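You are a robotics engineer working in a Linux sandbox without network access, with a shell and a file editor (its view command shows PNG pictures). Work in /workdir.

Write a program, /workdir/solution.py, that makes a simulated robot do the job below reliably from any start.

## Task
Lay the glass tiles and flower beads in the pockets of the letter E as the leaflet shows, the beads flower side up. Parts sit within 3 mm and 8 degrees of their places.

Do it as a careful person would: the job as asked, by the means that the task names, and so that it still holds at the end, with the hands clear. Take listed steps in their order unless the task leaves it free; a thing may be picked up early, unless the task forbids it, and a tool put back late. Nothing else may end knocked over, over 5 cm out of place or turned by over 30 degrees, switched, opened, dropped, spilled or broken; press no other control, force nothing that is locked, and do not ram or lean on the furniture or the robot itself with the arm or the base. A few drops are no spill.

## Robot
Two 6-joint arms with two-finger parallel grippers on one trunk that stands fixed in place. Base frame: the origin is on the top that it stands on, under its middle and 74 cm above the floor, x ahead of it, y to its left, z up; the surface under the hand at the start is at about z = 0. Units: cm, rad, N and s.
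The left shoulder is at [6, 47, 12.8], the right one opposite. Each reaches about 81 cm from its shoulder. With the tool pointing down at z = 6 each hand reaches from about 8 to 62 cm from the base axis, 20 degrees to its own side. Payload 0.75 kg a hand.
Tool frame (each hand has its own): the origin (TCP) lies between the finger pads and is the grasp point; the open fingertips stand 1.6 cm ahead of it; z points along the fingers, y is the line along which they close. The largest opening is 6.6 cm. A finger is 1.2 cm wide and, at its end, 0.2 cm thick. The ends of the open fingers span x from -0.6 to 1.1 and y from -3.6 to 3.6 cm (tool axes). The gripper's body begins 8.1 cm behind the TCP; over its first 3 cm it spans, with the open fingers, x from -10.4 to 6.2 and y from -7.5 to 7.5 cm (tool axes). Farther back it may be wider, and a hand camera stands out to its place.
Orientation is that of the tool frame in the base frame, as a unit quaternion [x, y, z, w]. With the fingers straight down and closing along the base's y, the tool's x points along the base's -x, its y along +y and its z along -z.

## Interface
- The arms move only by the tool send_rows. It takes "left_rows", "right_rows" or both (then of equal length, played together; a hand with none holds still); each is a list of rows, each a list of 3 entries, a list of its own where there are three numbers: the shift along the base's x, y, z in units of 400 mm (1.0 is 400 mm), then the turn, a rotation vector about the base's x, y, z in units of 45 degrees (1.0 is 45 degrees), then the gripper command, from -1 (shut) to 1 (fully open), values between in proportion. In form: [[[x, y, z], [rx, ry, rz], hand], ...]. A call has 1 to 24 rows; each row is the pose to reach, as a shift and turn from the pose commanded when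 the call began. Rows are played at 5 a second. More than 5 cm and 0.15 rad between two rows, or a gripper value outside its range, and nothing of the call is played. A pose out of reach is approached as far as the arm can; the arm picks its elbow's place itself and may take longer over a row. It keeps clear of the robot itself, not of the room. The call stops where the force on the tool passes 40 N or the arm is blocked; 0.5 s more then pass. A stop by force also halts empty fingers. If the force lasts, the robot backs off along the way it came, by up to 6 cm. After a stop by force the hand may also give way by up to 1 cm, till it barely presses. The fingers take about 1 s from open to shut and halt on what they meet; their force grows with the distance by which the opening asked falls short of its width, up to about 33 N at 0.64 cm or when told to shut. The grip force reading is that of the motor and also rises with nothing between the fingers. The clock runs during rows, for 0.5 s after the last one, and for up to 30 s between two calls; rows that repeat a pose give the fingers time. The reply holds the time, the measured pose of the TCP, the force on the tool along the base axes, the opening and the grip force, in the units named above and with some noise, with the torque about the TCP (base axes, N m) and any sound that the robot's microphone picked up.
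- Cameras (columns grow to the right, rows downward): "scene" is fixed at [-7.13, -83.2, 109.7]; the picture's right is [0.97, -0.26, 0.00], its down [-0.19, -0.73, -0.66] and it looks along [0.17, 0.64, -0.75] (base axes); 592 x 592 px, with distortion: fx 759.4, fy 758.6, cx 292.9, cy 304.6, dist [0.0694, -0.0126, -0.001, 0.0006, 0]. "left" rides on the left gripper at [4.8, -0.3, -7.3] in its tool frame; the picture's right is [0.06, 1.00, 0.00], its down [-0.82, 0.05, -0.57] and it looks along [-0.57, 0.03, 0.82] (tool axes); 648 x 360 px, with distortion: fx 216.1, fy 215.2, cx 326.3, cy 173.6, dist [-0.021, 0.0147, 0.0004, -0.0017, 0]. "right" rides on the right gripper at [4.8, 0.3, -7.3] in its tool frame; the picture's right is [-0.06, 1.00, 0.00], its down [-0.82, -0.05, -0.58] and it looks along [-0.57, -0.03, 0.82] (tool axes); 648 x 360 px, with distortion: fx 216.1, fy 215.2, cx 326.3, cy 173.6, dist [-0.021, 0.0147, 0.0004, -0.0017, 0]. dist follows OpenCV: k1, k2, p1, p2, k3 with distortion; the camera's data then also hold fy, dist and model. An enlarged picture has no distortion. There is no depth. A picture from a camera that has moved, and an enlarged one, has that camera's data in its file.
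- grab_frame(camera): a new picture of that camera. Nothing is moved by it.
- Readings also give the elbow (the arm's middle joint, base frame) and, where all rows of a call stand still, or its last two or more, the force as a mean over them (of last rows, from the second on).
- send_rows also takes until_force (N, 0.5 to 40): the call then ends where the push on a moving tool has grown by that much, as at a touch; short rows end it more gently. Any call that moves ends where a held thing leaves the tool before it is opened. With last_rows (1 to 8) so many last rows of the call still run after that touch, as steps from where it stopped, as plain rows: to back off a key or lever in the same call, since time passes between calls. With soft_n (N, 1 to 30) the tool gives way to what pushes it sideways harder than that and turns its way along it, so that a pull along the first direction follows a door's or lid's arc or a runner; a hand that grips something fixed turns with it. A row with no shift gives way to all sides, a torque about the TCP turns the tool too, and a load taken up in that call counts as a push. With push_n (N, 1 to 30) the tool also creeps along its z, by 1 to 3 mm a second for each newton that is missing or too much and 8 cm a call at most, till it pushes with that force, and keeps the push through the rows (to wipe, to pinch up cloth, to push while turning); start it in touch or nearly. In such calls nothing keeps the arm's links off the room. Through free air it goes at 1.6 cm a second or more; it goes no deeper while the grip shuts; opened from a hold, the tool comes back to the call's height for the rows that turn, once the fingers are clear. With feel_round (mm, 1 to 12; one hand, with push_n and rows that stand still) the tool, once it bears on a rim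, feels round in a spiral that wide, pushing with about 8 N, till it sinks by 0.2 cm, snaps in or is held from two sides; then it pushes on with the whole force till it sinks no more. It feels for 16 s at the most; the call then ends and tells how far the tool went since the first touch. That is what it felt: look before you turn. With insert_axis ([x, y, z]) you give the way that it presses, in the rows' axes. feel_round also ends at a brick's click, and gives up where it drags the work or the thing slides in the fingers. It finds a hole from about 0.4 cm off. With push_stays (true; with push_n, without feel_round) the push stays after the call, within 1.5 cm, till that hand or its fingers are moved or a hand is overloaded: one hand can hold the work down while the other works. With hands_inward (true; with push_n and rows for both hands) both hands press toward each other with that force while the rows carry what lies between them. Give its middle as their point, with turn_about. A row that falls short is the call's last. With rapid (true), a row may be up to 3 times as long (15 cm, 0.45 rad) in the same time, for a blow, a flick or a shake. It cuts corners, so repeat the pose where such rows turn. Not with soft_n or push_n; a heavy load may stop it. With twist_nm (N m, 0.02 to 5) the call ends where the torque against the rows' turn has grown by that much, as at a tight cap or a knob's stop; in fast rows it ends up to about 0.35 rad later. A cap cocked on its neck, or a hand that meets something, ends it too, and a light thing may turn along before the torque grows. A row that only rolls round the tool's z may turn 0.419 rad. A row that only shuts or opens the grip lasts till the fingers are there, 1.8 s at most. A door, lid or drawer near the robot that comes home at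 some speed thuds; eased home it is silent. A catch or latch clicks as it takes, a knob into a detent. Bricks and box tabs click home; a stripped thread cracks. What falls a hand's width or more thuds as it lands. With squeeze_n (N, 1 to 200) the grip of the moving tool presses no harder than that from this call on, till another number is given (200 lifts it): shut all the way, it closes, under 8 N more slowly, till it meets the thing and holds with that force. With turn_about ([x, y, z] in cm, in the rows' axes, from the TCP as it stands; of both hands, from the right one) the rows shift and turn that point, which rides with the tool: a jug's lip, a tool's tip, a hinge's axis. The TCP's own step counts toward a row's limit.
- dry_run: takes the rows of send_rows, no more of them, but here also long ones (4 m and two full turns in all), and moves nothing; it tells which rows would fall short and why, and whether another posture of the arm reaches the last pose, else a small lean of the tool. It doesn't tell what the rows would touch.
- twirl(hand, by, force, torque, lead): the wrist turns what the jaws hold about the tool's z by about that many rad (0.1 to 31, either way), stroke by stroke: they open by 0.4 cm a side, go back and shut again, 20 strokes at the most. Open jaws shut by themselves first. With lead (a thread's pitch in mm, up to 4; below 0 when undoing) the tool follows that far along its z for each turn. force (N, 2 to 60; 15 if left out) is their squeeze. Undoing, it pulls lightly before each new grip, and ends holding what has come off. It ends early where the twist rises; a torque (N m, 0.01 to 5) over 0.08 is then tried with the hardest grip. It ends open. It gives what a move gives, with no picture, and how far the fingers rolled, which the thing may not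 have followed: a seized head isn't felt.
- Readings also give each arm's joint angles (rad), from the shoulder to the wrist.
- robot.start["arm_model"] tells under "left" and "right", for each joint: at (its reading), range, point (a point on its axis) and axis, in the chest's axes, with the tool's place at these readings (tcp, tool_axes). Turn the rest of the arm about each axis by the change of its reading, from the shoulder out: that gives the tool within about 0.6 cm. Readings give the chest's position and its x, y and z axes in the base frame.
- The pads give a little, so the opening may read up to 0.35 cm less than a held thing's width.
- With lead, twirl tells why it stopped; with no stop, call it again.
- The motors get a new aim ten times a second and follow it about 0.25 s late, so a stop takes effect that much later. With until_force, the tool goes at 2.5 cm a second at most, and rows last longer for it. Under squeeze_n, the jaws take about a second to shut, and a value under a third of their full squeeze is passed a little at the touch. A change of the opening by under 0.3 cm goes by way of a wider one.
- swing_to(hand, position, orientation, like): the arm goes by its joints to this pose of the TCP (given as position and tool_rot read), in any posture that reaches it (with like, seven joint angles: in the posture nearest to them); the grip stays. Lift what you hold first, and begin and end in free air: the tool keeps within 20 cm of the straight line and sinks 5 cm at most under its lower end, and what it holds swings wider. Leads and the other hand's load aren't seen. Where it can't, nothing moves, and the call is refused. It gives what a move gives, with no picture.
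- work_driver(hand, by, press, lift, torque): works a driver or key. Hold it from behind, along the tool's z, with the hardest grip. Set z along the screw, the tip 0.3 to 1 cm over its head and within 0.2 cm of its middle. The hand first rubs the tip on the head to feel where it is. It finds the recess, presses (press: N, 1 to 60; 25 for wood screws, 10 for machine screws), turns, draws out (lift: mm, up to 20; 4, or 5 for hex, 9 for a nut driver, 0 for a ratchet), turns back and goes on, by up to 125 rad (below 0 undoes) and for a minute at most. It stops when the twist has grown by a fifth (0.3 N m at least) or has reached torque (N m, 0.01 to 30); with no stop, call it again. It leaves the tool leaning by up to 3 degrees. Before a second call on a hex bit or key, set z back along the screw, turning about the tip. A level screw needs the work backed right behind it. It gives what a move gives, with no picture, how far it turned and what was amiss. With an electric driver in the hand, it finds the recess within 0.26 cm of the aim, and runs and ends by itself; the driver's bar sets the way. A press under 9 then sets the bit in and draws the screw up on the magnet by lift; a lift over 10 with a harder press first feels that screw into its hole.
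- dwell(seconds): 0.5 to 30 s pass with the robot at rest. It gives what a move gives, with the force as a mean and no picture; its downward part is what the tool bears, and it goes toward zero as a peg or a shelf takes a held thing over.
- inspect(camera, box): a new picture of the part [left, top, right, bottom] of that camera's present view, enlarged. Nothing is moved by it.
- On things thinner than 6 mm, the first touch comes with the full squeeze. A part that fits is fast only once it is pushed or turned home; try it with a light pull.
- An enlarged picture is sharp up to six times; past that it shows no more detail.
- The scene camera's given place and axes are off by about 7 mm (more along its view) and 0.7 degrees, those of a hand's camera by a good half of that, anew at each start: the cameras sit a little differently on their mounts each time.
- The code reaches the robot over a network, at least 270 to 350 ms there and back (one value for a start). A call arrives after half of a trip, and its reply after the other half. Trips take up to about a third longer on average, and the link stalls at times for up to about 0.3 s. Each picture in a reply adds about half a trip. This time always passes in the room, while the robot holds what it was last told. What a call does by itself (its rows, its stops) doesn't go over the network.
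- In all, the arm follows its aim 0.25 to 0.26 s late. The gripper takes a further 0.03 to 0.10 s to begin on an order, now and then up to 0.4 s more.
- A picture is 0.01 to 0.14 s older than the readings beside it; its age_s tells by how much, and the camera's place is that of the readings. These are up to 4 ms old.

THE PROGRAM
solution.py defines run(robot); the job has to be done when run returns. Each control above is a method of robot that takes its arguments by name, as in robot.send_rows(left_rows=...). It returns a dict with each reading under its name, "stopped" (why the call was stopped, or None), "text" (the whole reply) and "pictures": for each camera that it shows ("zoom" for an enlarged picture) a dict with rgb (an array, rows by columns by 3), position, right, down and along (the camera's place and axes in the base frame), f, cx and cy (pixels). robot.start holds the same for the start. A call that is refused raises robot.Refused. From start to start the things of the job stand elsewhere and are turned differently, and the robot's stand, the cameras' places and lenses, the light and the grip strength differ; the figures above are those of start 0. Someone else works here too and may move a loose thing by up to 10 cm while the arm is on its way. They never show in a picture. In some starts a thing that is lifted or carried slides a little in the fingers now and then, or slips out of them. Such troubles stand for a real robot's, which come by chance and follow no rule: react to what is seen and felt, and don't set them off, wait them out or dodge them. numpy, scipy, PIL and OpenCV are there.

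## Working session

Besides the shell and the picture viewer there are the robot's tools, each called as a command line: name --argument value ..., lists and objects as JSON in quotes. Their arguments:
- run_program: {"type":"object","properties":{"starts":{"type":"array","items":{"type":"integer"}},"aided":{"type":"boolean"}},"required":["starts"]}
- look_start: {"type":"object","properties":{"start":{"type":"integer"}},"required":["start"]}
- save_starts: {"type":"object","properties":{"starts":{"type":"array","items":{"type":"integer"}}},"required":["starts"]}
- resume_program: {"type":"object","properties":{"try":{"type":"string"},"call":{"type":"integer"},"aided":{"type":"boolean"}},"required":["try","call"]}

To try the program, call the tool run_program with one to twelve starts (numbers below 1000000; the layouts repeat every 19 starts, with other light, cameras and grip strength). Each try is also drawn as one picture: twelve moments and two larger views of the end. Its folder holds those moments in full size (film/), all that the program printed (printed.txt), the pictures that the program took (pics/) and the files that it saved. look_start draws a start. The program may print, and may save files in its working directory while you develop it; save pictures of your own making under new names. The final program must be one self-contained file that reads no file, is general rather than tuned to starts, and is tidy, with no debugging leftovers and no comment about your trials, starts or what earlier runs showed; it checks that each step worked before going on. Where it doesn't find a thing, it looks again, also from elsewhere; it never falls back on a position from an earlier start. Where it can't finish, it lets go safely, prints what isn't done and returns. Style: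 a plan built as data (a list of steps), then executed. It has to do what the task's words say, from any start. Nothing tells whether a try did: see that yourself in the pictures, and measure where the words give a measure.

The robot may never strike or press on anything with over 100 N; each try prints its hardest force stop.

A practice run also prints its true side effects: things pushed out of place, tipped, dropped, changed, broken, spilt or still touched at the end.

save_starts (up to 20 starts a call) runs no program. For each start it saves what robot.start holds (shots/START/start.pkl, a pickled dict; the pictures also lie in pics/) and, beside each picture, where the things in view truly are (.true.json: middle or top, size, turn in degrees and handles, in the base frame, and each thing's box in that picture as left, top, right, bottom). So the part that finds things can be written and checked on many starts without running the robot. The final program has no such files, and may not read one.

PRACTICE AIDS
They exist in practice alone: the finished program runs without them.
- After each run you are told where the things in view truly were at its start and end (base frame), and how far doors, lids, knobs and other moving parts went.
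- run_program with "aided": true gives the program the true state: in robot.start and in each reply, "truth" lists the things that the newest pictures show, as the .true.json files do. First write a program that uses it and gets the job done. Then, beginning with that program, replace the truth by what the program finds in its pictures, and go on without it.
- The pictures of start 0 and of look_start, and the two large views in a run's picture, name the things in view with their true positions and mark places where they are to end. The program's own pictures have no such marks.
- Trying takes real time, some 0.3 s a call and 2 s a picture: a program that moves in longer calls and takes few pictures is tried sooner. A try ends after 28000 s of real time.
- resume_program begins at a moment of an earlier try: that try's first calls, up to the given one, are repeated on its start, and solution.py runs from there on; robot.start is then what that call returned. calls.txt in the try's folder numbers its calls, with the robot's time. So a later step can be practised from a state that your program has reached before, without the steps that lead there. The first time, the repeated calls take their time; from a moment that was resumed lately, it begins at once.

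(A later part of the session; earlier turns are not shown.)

```bash
cd /workdir && cat dev/p2_vision.py dev/p3_models.py
```

```text
# ------------------------------------------------------------------ pictures and edge fitting

class Picture:
    """An undistorted picture with the pose of its camera."""

    def __init__(self, data):
        self.rgb = np.ascontiguousarray(data['rgb'])
        self.f, self.centre = data['f'], np.array([data['cx'], data['cy']])
        axes = np.array([data['right'], data['down'], data['along']]).T
        self.pose = pose(Rotation.from_matrix(axes).as_matrix(), data['position'])
        self.soft = cv2.GaussianBlur(self.rgb.astype(np.float32) + 15, (0, 0), 0.8)
        self.log, self.fingers = np.log(self.soft), []

    def pixels(self, points):
        """Pixels of points that are given in the camera's frame."""
        return points[..., :2] / np.maximum(points[..., 2:], 0.5) * self.f + self.centre

    def grounded(self, T, z):
        """A pose in the camera's frame, moved along the line of sight to a known height and levelled."""
        sight = self.pose[:3, :3] @ T[:3, 3]
        return flat(*self.pose[:3, 3] + sight * (z - self.pose[2, 3]) / sight[2], yaw_of(self.pose @ T))

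    def inside(self, uv, border=3):
        high, wide = self.rgb.shape[:2]
        return ((uv >= border) & (uv < [wide - border, high - border])).all(-1)

    def mask(self, bodies, grow=0):
        """Pixels covered by convex bodies, each given by its corners in the camera's frame."""
        mask = np.zeros(self.rgb.shape[:2], np.uint8)
        for corners in bodies:
            ahead, behind = corners[corners[:, 2] > 1], corners[corners[:, 2] <= 1]
            cuts = [a + (b - a) * (a[2] - 1) / (a[2] - b[2]) for a, b in product(ahead, behind)]
            if len(ahead):
                cv2.fillConvexPoly(mask, cv2.convexHull(np.round(self.pixels(np.vstack([ahead] + cuts))).astype(np.int32)), 1)
        return cv2.dilate(mask, np.ones((2 * grow + 1,) * 2, np.uint8))


def sample(image, uv):
    """Values of an image at an array of pixels."""
    rows = np.asarray(uv, np.float32).reshape(-1, 2)
    padded = np.resize(rows, (len(rows) // 512 + 1, 512, 2))
    values = cv2.remap(image, padded, None, cv2.INTER_LINEAR, borderMode=cv2.BORDER_REPLICATE)
    return values.reshape(-1, *image.shape[2:])[:len(rows)].reshape(*uv.shape[:-1], *image.shape[2:])


def along(corners, step, margin, closed=True):
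    """Points on a polyline as rows of position and direction."""
    corners = np.asarray(corners, float)
    rows = []
    for a, b in zip(corners, np.roll(corners, -1, 0) if closed else corners[1:]):
        length = norm(b - a)
        count = max(int(length / step), 1)
        spots = np.linspace(margin, length - margin, count) if count > 1 else [length / 2]
        rows += [np.r_[a + (b - a) * s / length, (b - a) / length] for s in spots]
    return np.array(rows)


def project_edges(pic, poses, edges):
    """Camera-frame points, pixels and picture normals of edge points, for one pose or many."""
    turn = np.swapaxes(poses[..., :3, :3], -1, -2)
    points = edges[:, :3] @ turn + poses[..., None, :3, 3]
    uv = pic.pixels(points)
    step = pic.pixels(points + 0.01 * edges[:, 3:] @ turn) - uv
    normal = step[..., ::-1] * [-1, 1] / (norm(step, axis=-1, keepdims=True) + 1e-9)
    return points, uv, normal


def contrast(before, after, sided):
    """Strength of an edge. A sided one must be brighter on its left; any other only has to differ."""
    step = before - after
    return 0.7 * step[..., 2] + 0.3 * step[..., 1] if sided else np.sqrt((step ** 2).mean(-1))


def nearby(T, spans, steps):
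    """Poses round T, shifted along its x and y, raised along the line of sight and turned."""
    offsets = grid(*[np.arange(-int(span / step), int(span / step) + 1) * step for span, step in zip(spans, steps)])
    sight = inv(T)[:3, 3]
    poses = np.tile(np.eye(4), (len(offsets), 1, 1))
    poses[:, :3, :3] = Rotation.from_euler('z', offsets[:, 3:]).as_matrix()
    poses[:, :3, 3] = offsets[:, :3] * [1, 1, 0] + offsets[:, 2:3] * sight / max(sight[2], 1)
    return T @ poses, offsets


def score_poses(pic, poses, edges, reach, cap, sided=False, hidden=None):
    """Mean edge strength, capped per point, for each of many poses in the camera's frame."""
    image = cv2.GaussianBlur(pic.log, (0, 0), 0.5 * reach)
    scores = []
    for first in range(0, len(poses), 2000):
        _, uv, normal = project_edges(pic, poses[first:first + 2000], edges)
        strength = contrast(sample(image, uv - reach * normal), sample(image, uv + reach * normal), sided)
        seen = pic.inside(uv) if hidden is None else pic.inside(uv) & (sample(hidden, uv) == 0)
        scores.append(np.where(seen, np.tanh(strength / cap), 0.2).mean(1))
    return np.concatenate(scores)


Fit = namedtuple('Fit', 'pose found share score')


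def fit_edges(pic, start, model, sigma, ranges, floor, sided=False, hidden=None, prior=None):
    """Pull a model's pose in the camera's frame onto the picture's edges.

    model(pose) gives the edge points that face the camera. sigma says how far each of the six
    freedoms, in the axes of the prior pose, is expected to stray from that pose.
    """
    T, prior = start, start if prior is None else prior
    stiffness = np.diag(1 / np.square(sigma))
    for reach in ranges:
        points, uv, normal = project_edges(pic, T, model(T))
        seen = pic.inside(uv) & (points[:, 2] > 1)
        if hidden is not None:
            seen &= sample(hidden, uv) == 0
        if seen.sum() < 8:
            return Fit(T, 0, 0.0, 0.0)
        points, uv, normal = points[seen], uv[seen], normal[seen]
        steps = np.arange(-reach - 1.5, reach + 1.6, 0.5)
        profile = sample(pic.soft, uv[:, None] + steps[:, None] * normal[:, None])
        profile /= profile.mean(1, keepdims=True)
        strength, steps = contrast(profile[:, :-4], profile[:, 4:], sided), steps[3:-3]
        low, mid, high = strength[:, :-2], strength[:, 1:-1], strength[:, 2:]
        peaks = np.where((mid >= low) & (mid >= high) & (mid > floor), np.tanh(mid / (4 * floor)) + 0.2 * mid, 0)
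        best = np.arange(len(uv)), np.argmax(peaks * np.exp(-(steps / reach) ** 2), 1)
        bend = np.minimum(low[best] + high[best] - 2 * mid[best], -1e-6)
        offset = steps[best[1]] + np.clip(0.25 * (low[best] - high[best]) / bend, -0.25, 0.25)
        found = peaks[best] > 0
        pull = pic.f / points[:, 2:] * np.c_[normal, -(normal * points[:, :2]).sum(1) / points[:, 2]]
        J = np.c_[pull @ prior[:3, :3], np.cross(points - T[:3, 3], pull) @ prior[:3, :3]]
        away, move = untwist(inv(prior) @ T), np.zeros(6)
        for width in (0.6, 0.4, 0.3, 0.25, 0.25):
            weight = found / (1 + ((offset - J @ move) / (width * reach)) ** 2) ** 2 / (0.4 * reach) ** 2
            information = J.T @ (J * weight[:, None]) + stiffness
            move = np.linalg.solve(information, J.T @ (weight * offset) - stiffness @ away)
        local = inv(prior) @ T
        T = prior @ pose(twist(move)[:3, :3] @ local[:3, :3], local[:3, 3] + move[:3])
    miss = np.where(found, np.abs(offset - J @ move), np.inf)
    return Fit(T, int((miss < 1).sum()), np.mean(miss < 1), np.mean(np.exp(-miss ** 2) * np.tanh(mid[best] / (3 * floor))))


# ------------------------------------------------------------------ the letter

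SQUARE = np.array([(-1, -1, 0), (1, -1, 0), (1, 1, 0), (-1, 1, 0)], float)
POCKETS = [(row, col) for row in range(7) for col in range(4) if col == 0 or row % 3 == 0]
LETTER_TOP, POCKET_HALF, POCKET_DEPTH = 2.5, 1.2, 0.45
OUTLINE = np.array([(-6.6, -11.1, 0), (6.6, -11.1, 0), (6.6, -6.9, 0), (-2.4, -6.9, 0), (-2.4, -2.1, 0),
                    (6.6, -2.1, 0), (6.6, 2.1, 0), (-2.4, 2.1, 0), (-2.4, 6.9, 0), (6.6, 6.9, 0),
                    (6.6, 11.1, 0), (-6.6, 11.1, 0)])


def pocket_at(pocket):
    """The middle of a pocket's rim in the letter's frame, whose origin is the middle of its top."""
    return np.array([-4.5 + 3 * pocket[1], 9.0 - 3 * pocket[0], 0])


def seat_in_letter(pocket):
    return shift(*pocket_at(pocket) - [0, 0, POCKET_DEPTH])


LETTER_BARS = [np.array([(x, y, z) for x in xs for y in ys for z in (-LETTER_TOP, 0)])
               for xs, ys in (((-6.6, -2.4), (-11.1, 11.1)), ((-6.6, 6.6), (-11.1, -6.9)),
                              ((-6.6, 6.6), (-2.1, 2.1)), ((-6.6, 6.6), (6.9, 11.1)))]
OUTER_EDGES = along(OUTLINE, 0.3, 0.2)
LETTER_EDGES = np.vstack([OUTER_EDGES] + [along(pocket_at(p) + POCKET_HALF * SQUARE[::-1], 0.3, 0.25) for p in POCKETS])


def letter_edges(T, filled):
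    """The crisp edges: rims whose wall is turned away, and the end of the pale band on the outer walls."""
    camera = inv(T)[:3, 3]
    view = camera - LETTER_EDGES[:, :3]
    facing = (view * np.cross(LETTER_EDGES[:, 3:], [0, 0, 1])).sum(1) / norm(view, axis=1)
    band = OUTER_EDGES[facing[:len(OUTER_EDGES)] > 0.2] - [0, 0, 0.55, 0, 0, 0]
    edges = np.vstack([LETTER_EDGES[facing < 0], band[::2]])
    for pocket in filled:
        for z in (0.1, 0.45, 0.8):
            sight = edges[:, :3] + (camera - edges[:, :3]) * (z - edges[:, 2:3]) / (camera[2] - edges[:, 2:3])
            edges = edges[np.abs(sight - pocket_at(pocket))[:, :2].max(1) > POCKET_HALF + 0.1]
    return edges


def fit_letter(pic, guess, doubt, hidden, filled=()):
    """The letter's pose in the camera's frame, looked for within doubt cm of a guess."""
    aim = inv(guess) @ pose(at=(0, -0.2 * guess[2, 3], guess[2, 3]))
    pivot = shift(*np.clip(aim[:2, 3], [-6, -10], [6, 10]))
    per_cm = pic.f / norm((guess @ pivot)[:3, 3])
    step, careful = max(0.2, doubt / 10), doubt > 0.7
    poses = nearby(guess @ pivot, (doubt, doubt, 0, 0.11 * careful), (step, step, 1, 0.05))[0] @ inv(pivot)
    edges = letter_edges(guess, filled)
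    scores = score_poses(pic, poses, edges[::2], max(1.5, 0.8 * step * per_cm), 0.4, True, hidden)
    sigma = [2, 2, 1, 0.08, 0.08, 0.1] if careful else [1, 1, 0.5, 0.015, 0.015, 0.03]
    ranges = [max(least, r * per_cm) for least, r in ((3, 0.4), (3, 0.25), (3, 0.15), (3, 0.08), (2, 0), (2, 0))]
    model = partial(letter_edges, filled=filled)
    fits = [fit_edges(pic, guess, model, sigma, ranges[2:], 0.1, True, hidden)]
    for _ in range(4 if careful else 1):
        start = poses[np.argmax(scores)]
        scores[norm(poses[:, :3, 3] - start[:3, 3], axis=1) < 0.6] = -1
        fits.append(fit_edges(pic, start, model, sigma, ranges, 0.1, True, hidden))
    return max(fits, key=lambda fit: fit.found * fit.share)


# ------------------------------------------------------------------ the leaflet
# It leans back on a prop. Its frame lies in the middle of its front edge, with x to its back.

LEAFLET_HALF, LEAFLET_DEEP, LEAFLET_HIGH, LEAFLET_RUN = 21.0, 19.3, 26.4, 15.25
LEAFLET = np.array([(0, 1, 0), (0, -1, 0), (LEAFLET_RUN, -1, LEAFLET_HIGH), (LEAFLET_RUN, 1, LEAFLET_HIGH),
                    (LEAFLET_DEEP, 1, 0), (LEAFLET_DEEP, -1, 0)]) * [1, LEAFLET_HALF, 1]


def fit_leaflet(pic, guess, doubt, hidden):
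    """The leaflet's pose in the camera's frame, looked for within doubt cm of a guess."""
    edges, per_cm = along(LEAFLET[:4], 0.7, 0.5), pic.f / norm(guess[:3, 3])
    poses = nearby(guess, (doubt, doubt, 0, doubt / 50), (1.2, 1.5, 1, 0.05))[0]
    scores, fits = score_poses(pic, poses, edges[::3], per_cm, 0.6, True, hidden), []
    ranges = [max(least, r * per_cm) for least, r in ((4, 1.8), (3, 1.0), (3, 0.5), (2, 0), (2, 0))]
    for _ in range(5):
        start = poses[np.argmax(scores)]
        scores[norm(poses[:, :3, 3] - start[:3, 3], axis=1) < 2.5] = -1
        fits.append(fit_edges(pic, start, lambda T: edges, [3, 3, 0.2, 0.01, 0.01, 0.1], ranges, 0.1, True, hidden))
    return max(fits, key=lambda fit: fit.found * fit.share)


# ------------------------------------------------------------------ the fingers
# The tip frame has the tool's axes and lies in the middle between the two fingertips.

TIP = shift(0.45, 0, 1.55)


def finger_outline(width):
    """Both fingertips' outline as the hand's camera sees it, with the background on the left."""
    line = np.array([(0.8, 0.81, -1.5), (0.5, 0.146, 0), (0.5, 0, 0), (-0.5, 0, 0), (-1.05, 0.156, -1.5)])
    line[:, 1] += width / 2 - 0.02
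    return np.vstack([along(side, 0.08, 0.06, closed=False) for side in (line[::-1], line * [1, -1, 1])])


def finger_bodies(width):
    """Corners of the two fingers and their roots."""
    blade = [(x, y, 0) for x in (-0.5, 0.5) for y in (0, 0.15)] + [(x, y, -4.5) for x in (-2.15, 1.4) for y in (0.47, 2.2)]
    root = [(x, y, -4.4) for x in (-2.2, 1.0) for y in (0.5, 4.6)] + [(x, y, -6.2) for x in (-2.5, 1.4) for y in (0.5, 5)]
    return [(np.array(body) + [0, width / 2, 0]) * [1, side, 1] for body in (blade, root) for side in (1, -1)]


def fit_fingers(pic, guess, width):
    """The tip frame in the camera's frame, from the fingertips' outline."""
    edges = finger_outline(width)
    spots = np.arange(-1.2, 1.21, 0.12)
    poses = np.array([shift(*g) @ guess for g in grid(spots, spots, spots[::2])])
    start = poses[np.argmax(score_poses(pic, poses, edges[::3], 0.012 * pic.f, 0.5, True))]
    return fit_edges(pic, start, lambda T: edges, [1, 1, 1, .004, .004, .006], (12, 8, 5, 3, 2), 0.08, True)
```

```bash
cd /workdir && cat dev/p3b_parts.py dev/p4_arm.py
```

```text
# ------------------------------------------------------------------ the parts

PART_HALF, PART_HIGH = 1.1, 1.2
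HUES = {'red': 0, 'yellow': 48, 'green': 153, 'blue': 218, 'purple': 275}
BEADS = ('red', 'blue')


def circle(count):
    angles = (np.arange(count) + 0.5) * 2 * np.pi / count
    return np.c_[np.cos(angles), np.sin(angles), np.zeros(count)]


class Shape:
    """A prism with bevelled edges. Its frame lies in the middle of its underside; sunk in a pocket, it shows no foot."""

    def __init__(self, outline, bevel, margin, drawing=np.zeros((0, 6)), sunk=False):
        self.sunk = self if sunk else Shape(outline, bevel, margin, drawing, True)
        self.round = len(outline) > 4
        self.period = np.pi / 4 if self.round else np.pi / 2
        shoulder, top = PART_HIGH - bevel, PART_HALF - bevel
        self.corners = np.vstack([outline * PART_HALF, outline * PART_HALF + [0, 0, PART_HIGH]])
        ring = along(outline, 0.12, margin)
        rings = [np.c_[ring[:, :3] * half + [0, 0, z], ring[:, 3:]]
                 for half, z in ((PART_HALF, shoulder if sunk else bevel), (PART_HALF, shoulder), (top, PART_HIGH))]
        side = np.cross(ring[:, 3:], [0, 0, 1])
        slope = (side + [0, 0, 1]) / np.sqrt(2)
        up = np.tile([0, 0, 1], (len(side), 1))
        foot, middle, rim = (ring[:, :3] for ring in rings)
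        self.lines = np.c_[np.vstack(rings), np.vstack([side, slope, up])]
        self.drawing = np.c_[drawing + [0, 0, PART_HIGH, 0, 0, 0], up[:1].repeat(len(drawing), 0)]
        self.skin = np.vstack([np.c_[0.3 * foot + 0.7 * middle, side], np.c_[(middle + rim) / 2, slope],
                               np.c_[rim * [0.8, 0.8, 1], up]])

    @staticmethod
    def facing(T, rows):
        """The rows of position and, last, face normal whose face is turned to the camera."""
        view = inv(T)[:3, 3] - rows[:, :3]
        return rows[(view * rows[:, -3:]).sum(1) > 0.12 * norm(view, axis=1)]

    def edges(self, T):
        return self.facing(T, self.lines)[:, :6]

    def details(self, T):
        """The edges together with those of the drawing on top."""
        return self.facing(T, np.vstack([self.lines, self.drawing]))[:, :6]

    def outline(self, T):
        """The edges that border on the background."""
        rings = self.lines.reshape(3, -1, 9)
        shown = ((inv(T)[:3, 3] - rings[..., :3]) * rings[..., 6:]).sum(-1) > 0
        return rings[np.argmax(shown, 0), np.arange(rings.shape[1]), :6]


PETAL_RING, PLAIN_FLOWER = 0.495, 0.6
FLOWER = np.vstack([along(0.153 * circle(8) + PETAL_RING * rot_z(k * np.pi / 4)[:, 0], 1, 0) for k in range(8)]
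                   + [along(0.25 * circle(12), 1, 0)])
TILE, BEAD = Shape(SQUARE, 0.135, 0.12), Shape(circle(48), 0.088, 0, FLOWER)


def shape_of(colour):
    return BEAD if colour in BEADS else TILE


def colour_names(image):
    """The colour of each pixel. Grey counts as white, and wood has no name."""
    hue, saturation, _ = cv2.split(cv2.cvtColor(np.float32(image), cv2.COLOR_RGB2HSV))
    names = np.array(list(HUES))[np.argmin(np.abs(wrap(hue[..., None] - list(HUES.values()), 360)), -1)]
    names[(14 < hue) & (hue < 41) & (saturation < 0.68)] = ''
    names[saturation < np.where((12 < hue) & (hue < 70), 0.38, 0.2)] = 'white'
    return names


def colour_of(rgb):
    """The colour of a set of pixels, judged by the most saturated: glare only bleaches."""
    rgb = rgb.astype(float) + 12
    saturation = 1 - rgb.min(1) / rgb.max(1)
    strong = np.median((rgb / rgb.max(1, keepdims=True))[saturation >= np.quantile(saturation, 0.7)], 0)
    return str(colour_names([[strong]])[0, 0])


def part_colour(pic, T, shape, hidden):
    uv = pic.pixels(carry(T, shape.facing(T, shape.skin)[:, :3]))
    uv = uv[pic.inside(uv) & (sample(hidden, uv) == 0)]
    return colour_of(sample(cv2.blur(pic.rgb, (2, 2)), uv)) if len(uv) > 10 else ''


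def petals(pic, T):
    """A complex number: how plainly eight petals show on a bead's top, and eight times their turn."""
    ring = circle(64)
    light = sample(pic.log, pic.pixels(carry(T, PETAL_RING * ring + [0, 0, PART_HIGH])))[:, 1]
    waves = (ring[:, 0] + 1j * ring[:, 1]) ** np.arange(4, 16)[:, None] @ light / len(ring)
    return waves[4] / (norm(waves) + 0.005)


def fit_part(pic, guess, shape, spans, sigma, hidden):
    """A part's pose in the camera's frame, looked for within spans (x, y, height, turn) of a guess."""
    per_cm = pic.f / norm(guess[:3, 3])
    turning = np.array([1, 1, 1, not shape.round])
    sigma = np.r_[sigma[:5], 1e-4 if shape.round else sigma[5]]
    steps = max(0.09, spans[0] / 9) * np.array([1, 1, 5, 1.2])
    poses, offsets = nearby(guess, spans * turning, steps)
    scores = np.zeros(len(poses))
    for turn in np.unique(offsets[:, 3]):
        same = offsets[:, 3] == turn
        scores[same] = score_poses(pic, poses[same], shape.outline(guess @ flat(0, 0, 0, turn))[::2],
                                   max(1.5, steps[0] * per_cm), 0.4, hidden=hidden)
    fine, fits = max(1.0, 0.03 * per_cm), []
    for _ in range(3):
        best = np.argmax(scores)
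        scores[np.abs((offsets - offsets[best]) / steps).max(1) < 1.5] = -1
        close, shifts = nearby(poses[best], np.minimum(1.01 * steps, np.add(spans, 0.01)) * turning, steps / [3, 3, 3, 2])
        marks = score_poses(pic, close, shape.edges(poses[best])[::2], 1.3 * fine, 0.2, hidden=hidden)
        for height in np.unique(shifts[:, 2]):
            start = close[np.argmax(np.where(shifts[:, 2] == height, marks, -1))]
            fits.append(fit_edges(pic, start, shape.edges, sigma, (2 * fine, 2, 2), 0.02, hidden=hidden))
    return max(fits, key=lambda fit: fit.score)


def fit_held(pic, seen, shape, hidden):
    """The pose of a part that may have slid or swung between the fingers since it was last seen."""
    fine, starts = max(1.0, 0.03 * pic.f / norm(seen[:3, 3])), []
    pinch = shift(z=0.9)
    slides = np.array([shift(x, 0, z) for x, z in grid(*2 * [np.arange(-0.64, 0.65, 0.08)])])
    for swing in np.radians(np.arange(-6, 7) * (7 if shape.round else 4)):
        swung = seen @ pinch @ pose(rot_y(swing)) @ inv(pinch)
        scores = score_poses(pic, swung @ slides, shape.details(swung)[::2], 1.6 * fine, 0.2, hidden=hidden)
        starts.append((scores.max() - 0.1 * abs(swing), swung @ slides[np.argmax(scores)]))
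    ranges = (3 * fine, 2 * fine, 2, 2)
    fits = [fit_edges(pic, start, shape.details, (0.3, 0.1, 0.3, 0.01, 0.1, 0.05), ranges, 0.02, hidden=hidden)
            for _, start in sorted(starts, key=lambda pair: -pair[0])[:5]]
    fits = [fit for fit in fits if norm(((fit.pose - seen) @ pinch)[:3, 3]) < 0.8]
    unmoved = fit_edges(pic, seen, shape.details, (0.1, 0.05, 0.1, 0.01, 0.03, 0.03), ranges, 0.02, hidden=hidden)
    return max(fits + [unmoved], key=lambda fit: fit.score + 0.07 * (fit is unmoved))


def fit_seated(pic, seat, shape, hidden):
    """The fit of a part that lies flat in a pocket, or None if it looks as if one side rested on the rim."""
    fine, model, turning = max(1.0, 0.03 * pic.f / norm(seat[:3, 3])), shape.sunk.edges, not shape.round
    sigma, tilted = (0.1, 0.1, 0.03, 0.005, 0.005, 0.05 if turning else 1e-4), []
    for angle in np.arange(8) * np.pi / 4:
        guess = seat @ twist([0, 0, PART_HIGH + POCKET_DEPTH / 2, *0.23 * rot_z(angle)[0]]) @ shift(z=-PART_HIGH)
        poses = nearby(guess, (0.5, 0.5, 0, 0.13 * turning), (0.06, 0.06, 1, 0.06))[0]
        tilted.append(poses[np.argmax(score_poses(pic, poses, model(guess), 1.3 * fine, 0.2, hidden=hidden))])
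    lying = nearby(seat, (0.08, 0.08, 0, 0.05 * turning), (0.07, 0.07, 1, 0.04))[0]
    lying, tilted = (max((fit_edges(pic, start, model, sigma, (2, 2, 2), 0.02, hidden=hidden) for start in starts),
                         key=lambda fit: fit.score) for starts in (lying, tilted))
    DEV['seat'] = (lying.score, lying.score - tilted.score, 0)  # DEV
    return lying if lying.score > tilted.score + 0.02 else None


def fit_anyhow(pic, middle, shape, hidden):
    """Likely poses in the camera's frame of a part that lies near a line of sight, at any height and tilt."""
    per_cm, starts = pic.f / norm(middle[:3, 3]), []
    places = nearby(middle, (0.91, 0.91, 1.81, 0), (0.15, 0.15, 0.45, 1))[0]
    for tilt in np.radians([0, 14, 30, 60, 90]):
        for turn in np.arange(0, 2 * np.pi if tilt else shape.period, np.radians(30 if shape.round else 15)):
            attitude = pose(rot_z(turn) @ rot_y(tilt)) @ shift(z=-PART_HIGH / 2)
            camera = inv(middle @ attitude)[:3, 3]
            if camera[2] > 0.3 * norm(camera):
                scores = score_poses(pic, places @ attitude, shape.edges(middle @ attitude)[::3], 0.1 * per_cm, 0.3, hidden=hidden)
                starts.append((scores.max() - 0.03 * tilt, places[np.argmax(scores)] @ attitude))
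    ranges = [max(2, reach * per_cm) for reach in (0.2, 0.14, 0.1, 0.06, 0, 0)]
    return [fit_edges(pic, start, shape.edges, (0.5, 0.5, 0.5, 0.15, 0.15, 1e-4 if shape.round else 0.15), ranges, 0.02, hidden=hidden)
            for _, start in sorted(starts, key=lambda pair: -pair[0])[:24]]


# ------------------------------------------------------------------ searching the table

TRAY_HALF, TRAY_HIGH = 9.3, 0.87


class Overview:
    """A picture laid out on a level plane over the table, with the cells that it shows clearly."""

    def __init__(self, pic, z, cell, hidden):
        xs, ys = np.arange(-16, 72, cell), np.arange(-64, 64, cell)
        self.cell, self.points = cell, grid(xs, ys, [z]).reshape(len(xs), len(ys), 3)
        local = carry(inv(pic.pose), self.points)
        uv, distance = pic.pixels(local), norm(local, axis=-1)
        self.seen = (pic.inside(uv) & (local[..., 2] > 1) & (sample(hidden, uv) == 0)
                     & (pic.pose[2, 3] - z > 0.36 * distance) & (pic.f > 4 * distance))
        self.soft = sample(pic.soft, uv)

    def disc(self, radius):
        return cv2.getStructuringElement(cv2.MORPH_ELLIPSE, (2 * round(radius / self.cell) + 1,) * 2)

    def shows(self, xy, radius):
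        return bool(self.seen[norm(self.points[..., :2] - xy[:2], axis=-1) < radius].all())

    def spots(self):
        """Places and colours of the part-sized patches that differ from the ground all round them."""
        log = np.log(cv2.blur(self.soft, (round(1.0 / self.cell),) * 2))
        solid = cv2.erode(self.seen.astype(np.uint8), self.disc(0.6)) > 0
        light = log.mean(-1)
        tint, steps = log - light[..., None], []
        for step in np.round(circle(16)[:, :2] * 2.6 / self.cell).astype(int):
            beside = [np.roll(layer, step, (0, 1)) for layer in (tint, light, solid)]
            change = norm(tint - beside[0], axis=-1) + 0.5 * np.maximum(light - beside[1], 0)
            steps.append(np.where(beside[2], change, np.inf))
        steps = np.sort(steps, 0)
        standing_out = np.where(solid & np.isfinite(steps[9]), steps[2], 0)
        count, labels = cv2.connectedComponents((standing_out > 0.16).astype(np.uint8))
        found = []
        for label in range(1, count):
            strength = standing_out[labels == label].max()
            patch = (labels == label) & (standing_out > 0.5 * strength)
            middle, area = self.points[patch].mean(0), patch.sum() * self.cell ** 2
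            near = self.soft[self.seen & (norm(self.points - middle, axis=-1) < 1.1)] - 15
            colour = colour_of(near) if area > 1.2 and len(near) else ''
            if colour and (colour != 'white' or (strength > 0.2 and 2.2 < area < 8 and np.median(near) > 90)):
                found.append((middle[:2], colour))
        return found

    def patches(self, colour, near):
        """The likeliest places for a part of a known colour near a point, whatever it lies on."""
        match = (colour_names(self.soft) == colour) & self.seen & (self.soft.max(-1) > (100 if colour == 'white' else 30))
        inner, outer = (cv2.filter2D(np.float32(match), -1, disc / disc.sum()) for disc in (self.disc(0.9), self.disc(2.4)))
        likely = np.where(inner > 0.4, 2 + inner - 0.7 * outer - 0.02 * norm(self.points - near, axis=-1), 0)
        found = []
        while likely.max() > 0 and len(found) < 3:
            found.append(self.points[np.unravel_index(np.argmax(likely), likely.shape)])
            likely[norm(self.points - found[-1], axis=-1) < 2.2] = 0
        return found

    def tray_beside(self, xy):
        """The pose of a wooden tray that stands beside a place, fitted by its nearest corner, or None."""
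        red, _, blue = np.log(self.soft[self.seen]).T
        wood = 2.5 * red - 1.5 * blue
        offsets = self.points[self.seen] - [*xy, 0]
        near = np.abs(norm(offsets[:, :2], axis=1) - 4.2) < 2.6
        votes = np.tanh((wood[near] - np.quantile(wood, 0.15) - 0.95) / 0.2)
        bins, found = np.arange(-7, 7.01, self.cell), []
        for yaw in np.radians(np.arange(0, 360, 3)):
            x, y, _ = (offsets[near] @ rot_z(yaw)).T
            area = np.histogram2d(x, y, (bins, bins), weights=votes)[0].cumsum(0).cumsum(1)
            corner = bins[1:][list(np.unravel_index(np.argmax(area), area.shape))]
            found.append((area.max(), corner.min(), flat(*xy, 0, yaw) @ shift(*corner - TRAY_HALF)))
        area, depth, tray = max(found, key=lambda match: match[0])
        return tray if area * self.cell ** 2 > 6 and depth < 0 and np.mean(votes < -0.9) > 0.3 else None

    def plain(self, xy):
        """Whether the ground round a place is in view and all of one kind."""
        near = norm(self.points[..., :2] - xy, axis=-1) < 3.0
        log = np.log(cv2.blur(self.soft, (3, 3))[near])
        return bool(self.seen[near].all() and np.ptp(log - log.mean(1, keepdims=True), axis=0).max() < 0.12)


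def letter_guesses(pic, hidden):
    """The likeliest poses of the letter in a picture, at any place and turn."""
    view = Overview(pic, LETTER_TOP, 0.3, hidden)
    pale, seen = np.log(view.soft[..., 2]), view.seen.astype(np.float32)
    detail = [cv2.GaussianBlur(pale * seen, (0, 0), size) / (cv2.GaussianBlur(seen, (0, 0), size) + 1e-6) for size in (1, 5)]
    image = (np.tanh((detail[0] - detail[1]) / 0.2) * seen).astype(np.float32)
    guesses = []
    for yaw in np.radians(np.arange(0, 360, 4)):
        drawing = np.zeros((95, 95), np.float32)
        for corners, shade in [(OUTLINE, 1)] + [(pocket_at(p) + POCKET_HALF * SQUARE, 0.3) for p in POCKETS]:
            cells = (corners @ rot_z(yaw).T)[:, 1::-1] / view.cell + 47
            cv2.fillPoly(drawing, [np.round(16 * cells).astype(np.int32)], shade, shift=4)
        match = cv2.filter2D(image, -1, cv2.GaussianBlur(drawing, (0, 0), 1) - cv2.GaussianBlur(drawing, (0, 0), 5))
        best = np.unravel_index(np.argmax(match), match.shape)
        guesses.append((match[best], flat(*view.points[best], yaw)))
    chosen = []
    for _, guess in sorted(guesses, key=lambda pair: -pair[0]):
        if all(np.abs(untwist(inv(guess) @ other) * [1, 1, 1, 9, 9, 9]).max() > 1.5 for other in chosen):
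            chosen.append(guess)
    return chosen[:4]


# ------------------------------------------------------------------ the arms

UPPER_ARM, FOREARM, HAND, ELBOW_BEND = 30.59, 30.0, 19.97, 0.196
JOINT_LOW = np.array([-2.9, -1.7, ELBOW_BEND + 0.3, -2.9, 0.3, -2.9])
JOINT_HIGH = np.array([2.9, 1.19, 3.05, 2.9, 2.15, 2.9])
VIEW_ERRORS = np.array([0.08, 0.08, 0.05, 0.003, 0.003, 0.008])
USUAL_ERRORS = np.array([0.014, 0.008, 0.008, 0.025, 0.025, 0.07, 0.1, 0.1, 0.1, 0.006, 0.006, 0.006])
WIDEST, SHUT = 6.6, 0.0
WIDE_BOX, CLOSE_BOX, AHEAD_BOX = [114, 0, 534, 233], [204, 60, 444, 193], [204, 12, 444, 145]


class Trouble(Exception):
    """Something did not go as planned, and the step has to be taken afresh."""


def between(a, b, longest):
    """Evenly spaced poses after a, up to b."""
    move, turn = b[:3, 3] - a[:3, 3], rotvec(b[:3, :3] @ a[:3, :3].T)
    count = int(max(norm(move) / longest, norm(turn) / 0.148)) + 1
    return [pose(Rotation.from_rotvec(turn * s).as_matrix() @ a[:3, :3], a[:3, 3] + move * s)
            for s in np.arange(1, count + 1) / count]


class Arm:
    """One arm. Poses are those of the tip frame, corrected by the arm's calibration."""

    def __init__(self, robot, side):
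        self.robot, self.side, self.sign = robot, side, 1 if side == 'right' else -1
        self.reading = robot.start
        model, chest = robot.start['arm_model'][side], np.array(robot.start['chest position'])
        self.shoulder = chest + model['point'][1]
        tool = pose(Rotation.from_matrix(np.transpose(model['tool_axes'])).as_matrix(), chest + model['tcp'])
        self.tool_in_camera = inv(Picture(robot.start['pictures'][side]).pose) @ tool
        self.tip_in_camera = self.tool_in_camera @ TIP
        self.errors, self.views, self.letter = np.zeros(12), [], None
        self.slack = np.zeros(6)
        self.aimed_axes = tool[:3, :3]
        self.opening = self.width = WIDEST

    # kinematics

    def forward(self, q):
        waist, upper, fore = rot_z(self.sign * q[0]), q[1] + ELBOW_BEND, q[1] + q[2]
        R = waist @ rot_y(fore) @ rot_z(self.sign * q[3]) @ rot_y(q[4]) @ rot_z(self.sign * q[5])
        wrist = UPPER_ARM * rot_y(upper)[:, 2] + FOREARM * rot_y(fore)[:, 2]
        return pose(R, self.shoulder + waist @ wrist + HAND * R[:, 2])

    def joints(self, tool):
        x, y, z = wrist = tool[:3, 3] - HAND * tool[:3, 2] - self.shoulder
        waist = np.arctan2(y, x)
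        elbow = np.arccos(np.clip((wrist @ wrist - UPPER_ARM ** 2 - FOREARM ** 2) / (2 * UPPER_ARM * FOREARM), -1, 1))
        upper = np.arctan2(np.hypot(x, y), z) - np.arctan2(FOREARM * np.sin(elbow), UPPER_ARM + FOREARM * np.cos(elbow))
        M = (rot_z(waist) @ rot_y(upper + elbow)).T @ tool[:3, :3]
        return np.array([self.sign * waist, upper - ELBOW_BEND, elbow + ELBOW_BEND, self.sign * np.arctan2(M[1, 2], M[0, 2]),
                         np.arccos(np.clip(M[2, 2], -1, 1)), self.sign * np.arctan2(M[2, 1], -M[2, 0])])

    def tip_from(self, tool, errors=None):
        """Where the fingertips truly are when the tool is read at this pose."""
        errors = self.errors if errors is None else errors
        q = self.joints(tool)
        return self.forward(q + errors[:6]) @ inv(self.forward(q)) @ tool @ TIP @ twist(errors[6:])

    def tool_for(self, tip):
        tool = tip @ inv(TIP)
        for _ in range(3):
            tool = tip @ inv(self.tip_from(tool)) @ tool
        return tool

    def strain(self, tip):
        """How awkward a pose is: it grows as the arm stretches and the wrist rolls. Out of reach it is infinite."""
        q = self.joints(tip @ inv(TIP)) - self.errors[:6]
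        if np.any((q < JOINT_LOW) | (q > JOINT_HIGH)):
            return np.inf
        return 4 * max(0, JOINT_LOW[2] + 0.35 - q[2]) + 0.15 * q[5] ** 2 + 0.3 * q[3] ** 2

    def polar(self, tip):
        """A pose as distance and bearing from the shoulder, height, turn from that bearing, and lean."""
        x, y = (tip[:3, 3] - self.shoulder)[:2]
        axis = rot_z(-yaw_of(tip)) @ tip[:3, 2]
        bearing = np.arctan2(y, x)
        return np.array([np.hypot(x, y), bearing, tip[2, 3], wrap(yaw_of(tip) - bearing), np.arctan2(axis[0], -axis[2])])

    def from_polar(self, out, bearing, z, turn, lean):
        return pointing([*self.shoulder[:2] + out * rot_z(bearing)[:2, 0], z], bearing + turn, lean)

    # readings

    def tool(self):
        return pose(Rotation.from_quat(self.reading[self.side + '_tool_rot']).as_matrix(),
                    self.reading[self.side + '_position'])

    def tip(self):
        return self.tip_from(self.tool())

    def holding(self):
        return self.opening == SHUT and self.width > 0.8

    def look(self, box):
        """An enlarged picture from the hand's camera, with its calibrated pose."""
        reply = self.robot.inspect(camera=self.side, box=box)
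        pic = Picture(reply['pictures']['zoom'])
        pic.tool = pic.pose @ self.tool_in_camera
        pic.pose = self.tip_from(pic.tool) @ inv(self.tip_in_camera)
        pic.fingers = [carry(self.tip_in_camera, body) for body in finger_bodies(self.width)]
        keep(pic, self, reply)  # DEV
        return pic

    # motion

    def dead_band(self, tool):
        """How far each joint trails its aim because of friction."""
        out = norm((tool[:3, 3] - self.shoulder)[:2])
        return np.array([2.2, 0.3 * out, 7.0, 2.5, 3.0, 2.0]) / 1000

    def aim(self):
        return pose(self.aimed_axes, self.forward(self.joints(self.tool()) + self.slack)[:3, 3])

    def rows(self, base, aims):
        grip, rows, last = 2 * self.opening / WIDEST - 1, [], np.zeros(3)
        for T in aims:
            turn = rotvec(T[:3, :3] @ base[:3, :3].T)
            last = turn if norm(turn - last) < np.pi else turn * (1 - 2 * np.pi / norm(turn))
            rows.append([((T[:3, 3] - base[:3, 3]) / 40).tolist(), (last / (np.pi / 4)).tolist(), grip])
        return {self.side + '_rows': rows}

    def can_follow(self, tips):
        """Whether the robot can pass these poses without meeting itself."""
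        picks = np.unique(np.linspace(0, len(tips) - 1, 24).round().astype(int))
        try:
            reply = self.robot.dry_run(**self.rows(self.aim(), [self.tool_for(tips[k]) for k in picks]))
        except self.robot.Refused:
            return False
        if 'every row is in reach' not in reply['text']: log('dry', reply['text'][:300])  # DEV
        return 'every row is in reach' in reply['text']

    def send(self, aims, touching=False):
        """Play tool poses, and keep track of where in its dead band each joint stands."""
        before, last, slack = self.joints(self.tool()), self.aim(), self.slack
        first, loaded = self.joints(last), self.holding() and self.width < 2.6
        self.reading = self.robot.send_rows(**self.rows(last, aims))
        self.width = self.reading[self.side + '_grip_width']
        DEV['clock'] = self.reading['clock']  # DEV
        band = self.dead_band(self.tool()) + 0.03 * touching
        if np.abs(self.joints(aims[-1]) - first).max() < 0.15:
            slack = np.clip(slack + self.joints(aims[-1]) - first - (self.joints(self.tool()) - before), -band, band)
        else:
            for a, b in zip([last] + aims, aims):
                slack = np.clip(slack + self.joints(b) - self.joints(a), -band, band)
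        self.slack, self.aimed_axes = slack, aims[-1][:3, :3]
        short = np.abs(untwist(inv(aims[-1]) @ self.tool()) / [3, 3, 3, 0.09, 0.09, 0.09]).max() > 1
        stopped = self.reading['stopped']
        if short or stopped:
            log('SHORT', untwist(inv(aims[-1]) @ self.tool()), stopped, self.reading['text'][:300])  # DEV
            if not stopped:
                self.reading = self.robot.send_rows(**self.rows(aims[-1], aims[-2::-1] + [last]))
            self.aimed_axes, self.slack = self.tool()[:3, :3], np.zeros(6)
            raise Trouble(stopped or 'the hand did not get where it was sent')
        if loaded and not self.holding():
            raise Trouble('the part has slipped out')

    def step(self, tip, turn=False, touching=False):
        """A short straight move; without turn the hand keeps the axes that it was last told."""
        start, goal = self.aim(), self.tool_for(tip)
        now = self.joints(self.tool())
        axes = goal[:3, :3] @ self.tool()[:3, :3].T @ start[:3, :3] if turn else start[:3, :3]
        band, aim, wanted = self.dead_band(goal), pose(axes, goal[:3, 3]), (goal @ TIP)[:3, 3]
        bias = now + self.slack - self.joints(start)
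        miss = (self.forward(now) @ TIP)[:3, 3] - (self.tool() @ TIP)[:3, 3]
        trials = []
        for _ in range(40):
            asked = self.joints(aim) + bias
            short = wanted + miss - (self.forward(np.clip(now, asked - band, asked + band)) @ TIP)[:3, 3]
            trials.append((norm(short), aim))
            aim = pose(axes, np.clip(aim[:3, 3] + 0.8 * short, goal[:3, 3] - 2, goal[:3, 3] + 2))
        aim = min(trials, key=lambda trial: trial[0])[1]
        aims = between(start, aim, 1.5)[:23]
        self.send(aims + aims[-1:], touching)
        log('   step', (tip[:3, 3] - self.tip()[:3, 3]) * 10, 'turn' * bool(turn), 'touch' * bool(touching))  # DEV

    def settle(self, tip, across, up, tries):
        """Step until the fingertips are this near to their place."""
        for _ in range(tries):
            miss = tip[:3, 3] - self.tip()[:3, 3]
            if norm(miss[:2]) < across and abs(miss[2]) < up:
                break
            self.step(tip)

    def follow(self, tips):
        """Move along a chain of tip poses."""
        aims = [self.tool_for(tip) for tip in tips + tips[-1:]]
        while aims:
            rows = [self.aim()]
            while aims and len(rows) < 22 and norm(rotvec(rows[-1][:3, :3] @ rows[0][:3, :3].T)) < 2.4:
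                rows += between(rows[-1], aims.pop(0), 4.9)
            self.send(rows[1:25])

    def sweep(self, goal):
        """Swing straight to a polar pose, high above the table."""
        start = self.polar(self.tip())
        self.follow([self.from_polar(*start + share * (goal - start)) for share in np.linspace(0.1, 1, 10)])

    def grip(self, opening):
        self.opening = opening
        self.send([self.aim()] * 2, touching=True)

    def still_holding(self):
        """Read the fingers afresh."""
        self.width = self.robot.dwell(seconds=0.5)[self.side + '_grip_width']
        return self.holding()


def fit_errors(arms, letter):
    """Fit the arms' errors to their views of the letter. Gives the letter's pose, or None if the views disagree."""
    def misses(x):
        back, errors = inv(flat(x[0], x[1], LETTER_TOP, x[2])), x[3:].reshape(len(arms), -1)
        offs = [untwist(back @ arm.tip_from(tool, own) @ inv(arm.tip_in_camera) @ seen)
                for arm, own in zip(arms, errors) for tool, seen in arm.views]
        return np.r_[(offs / VIEW_ERRORS).ravel(), (errors / USUAL_ERRORS).ravel()]
    first = np.r_[letter[:2, 3], yaw_of(letter), np.ravel([arm.errors for arm in arms])]
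    best = least_squares(misses, first, x_scale=np.r_[1, 1, 0.1, np.tile(USUAL_ERRORS, len(arms))])
    log('calibrate', len(arms), best.x[:3], best.x[3:].reshape(len(arms), -1)[:, :6].ravel() * 1000, np.abs(best.fun).max())  # DEV
    if np.abs(best.fun).max() > 6:
        return None
    for arm, own in zip(arms, best.x[3:].reshape(len(arms), -1)):
        arm.errors = own
    return flat(best.x[0], best.x[1], LETTER_TOP, best.x[2])
```

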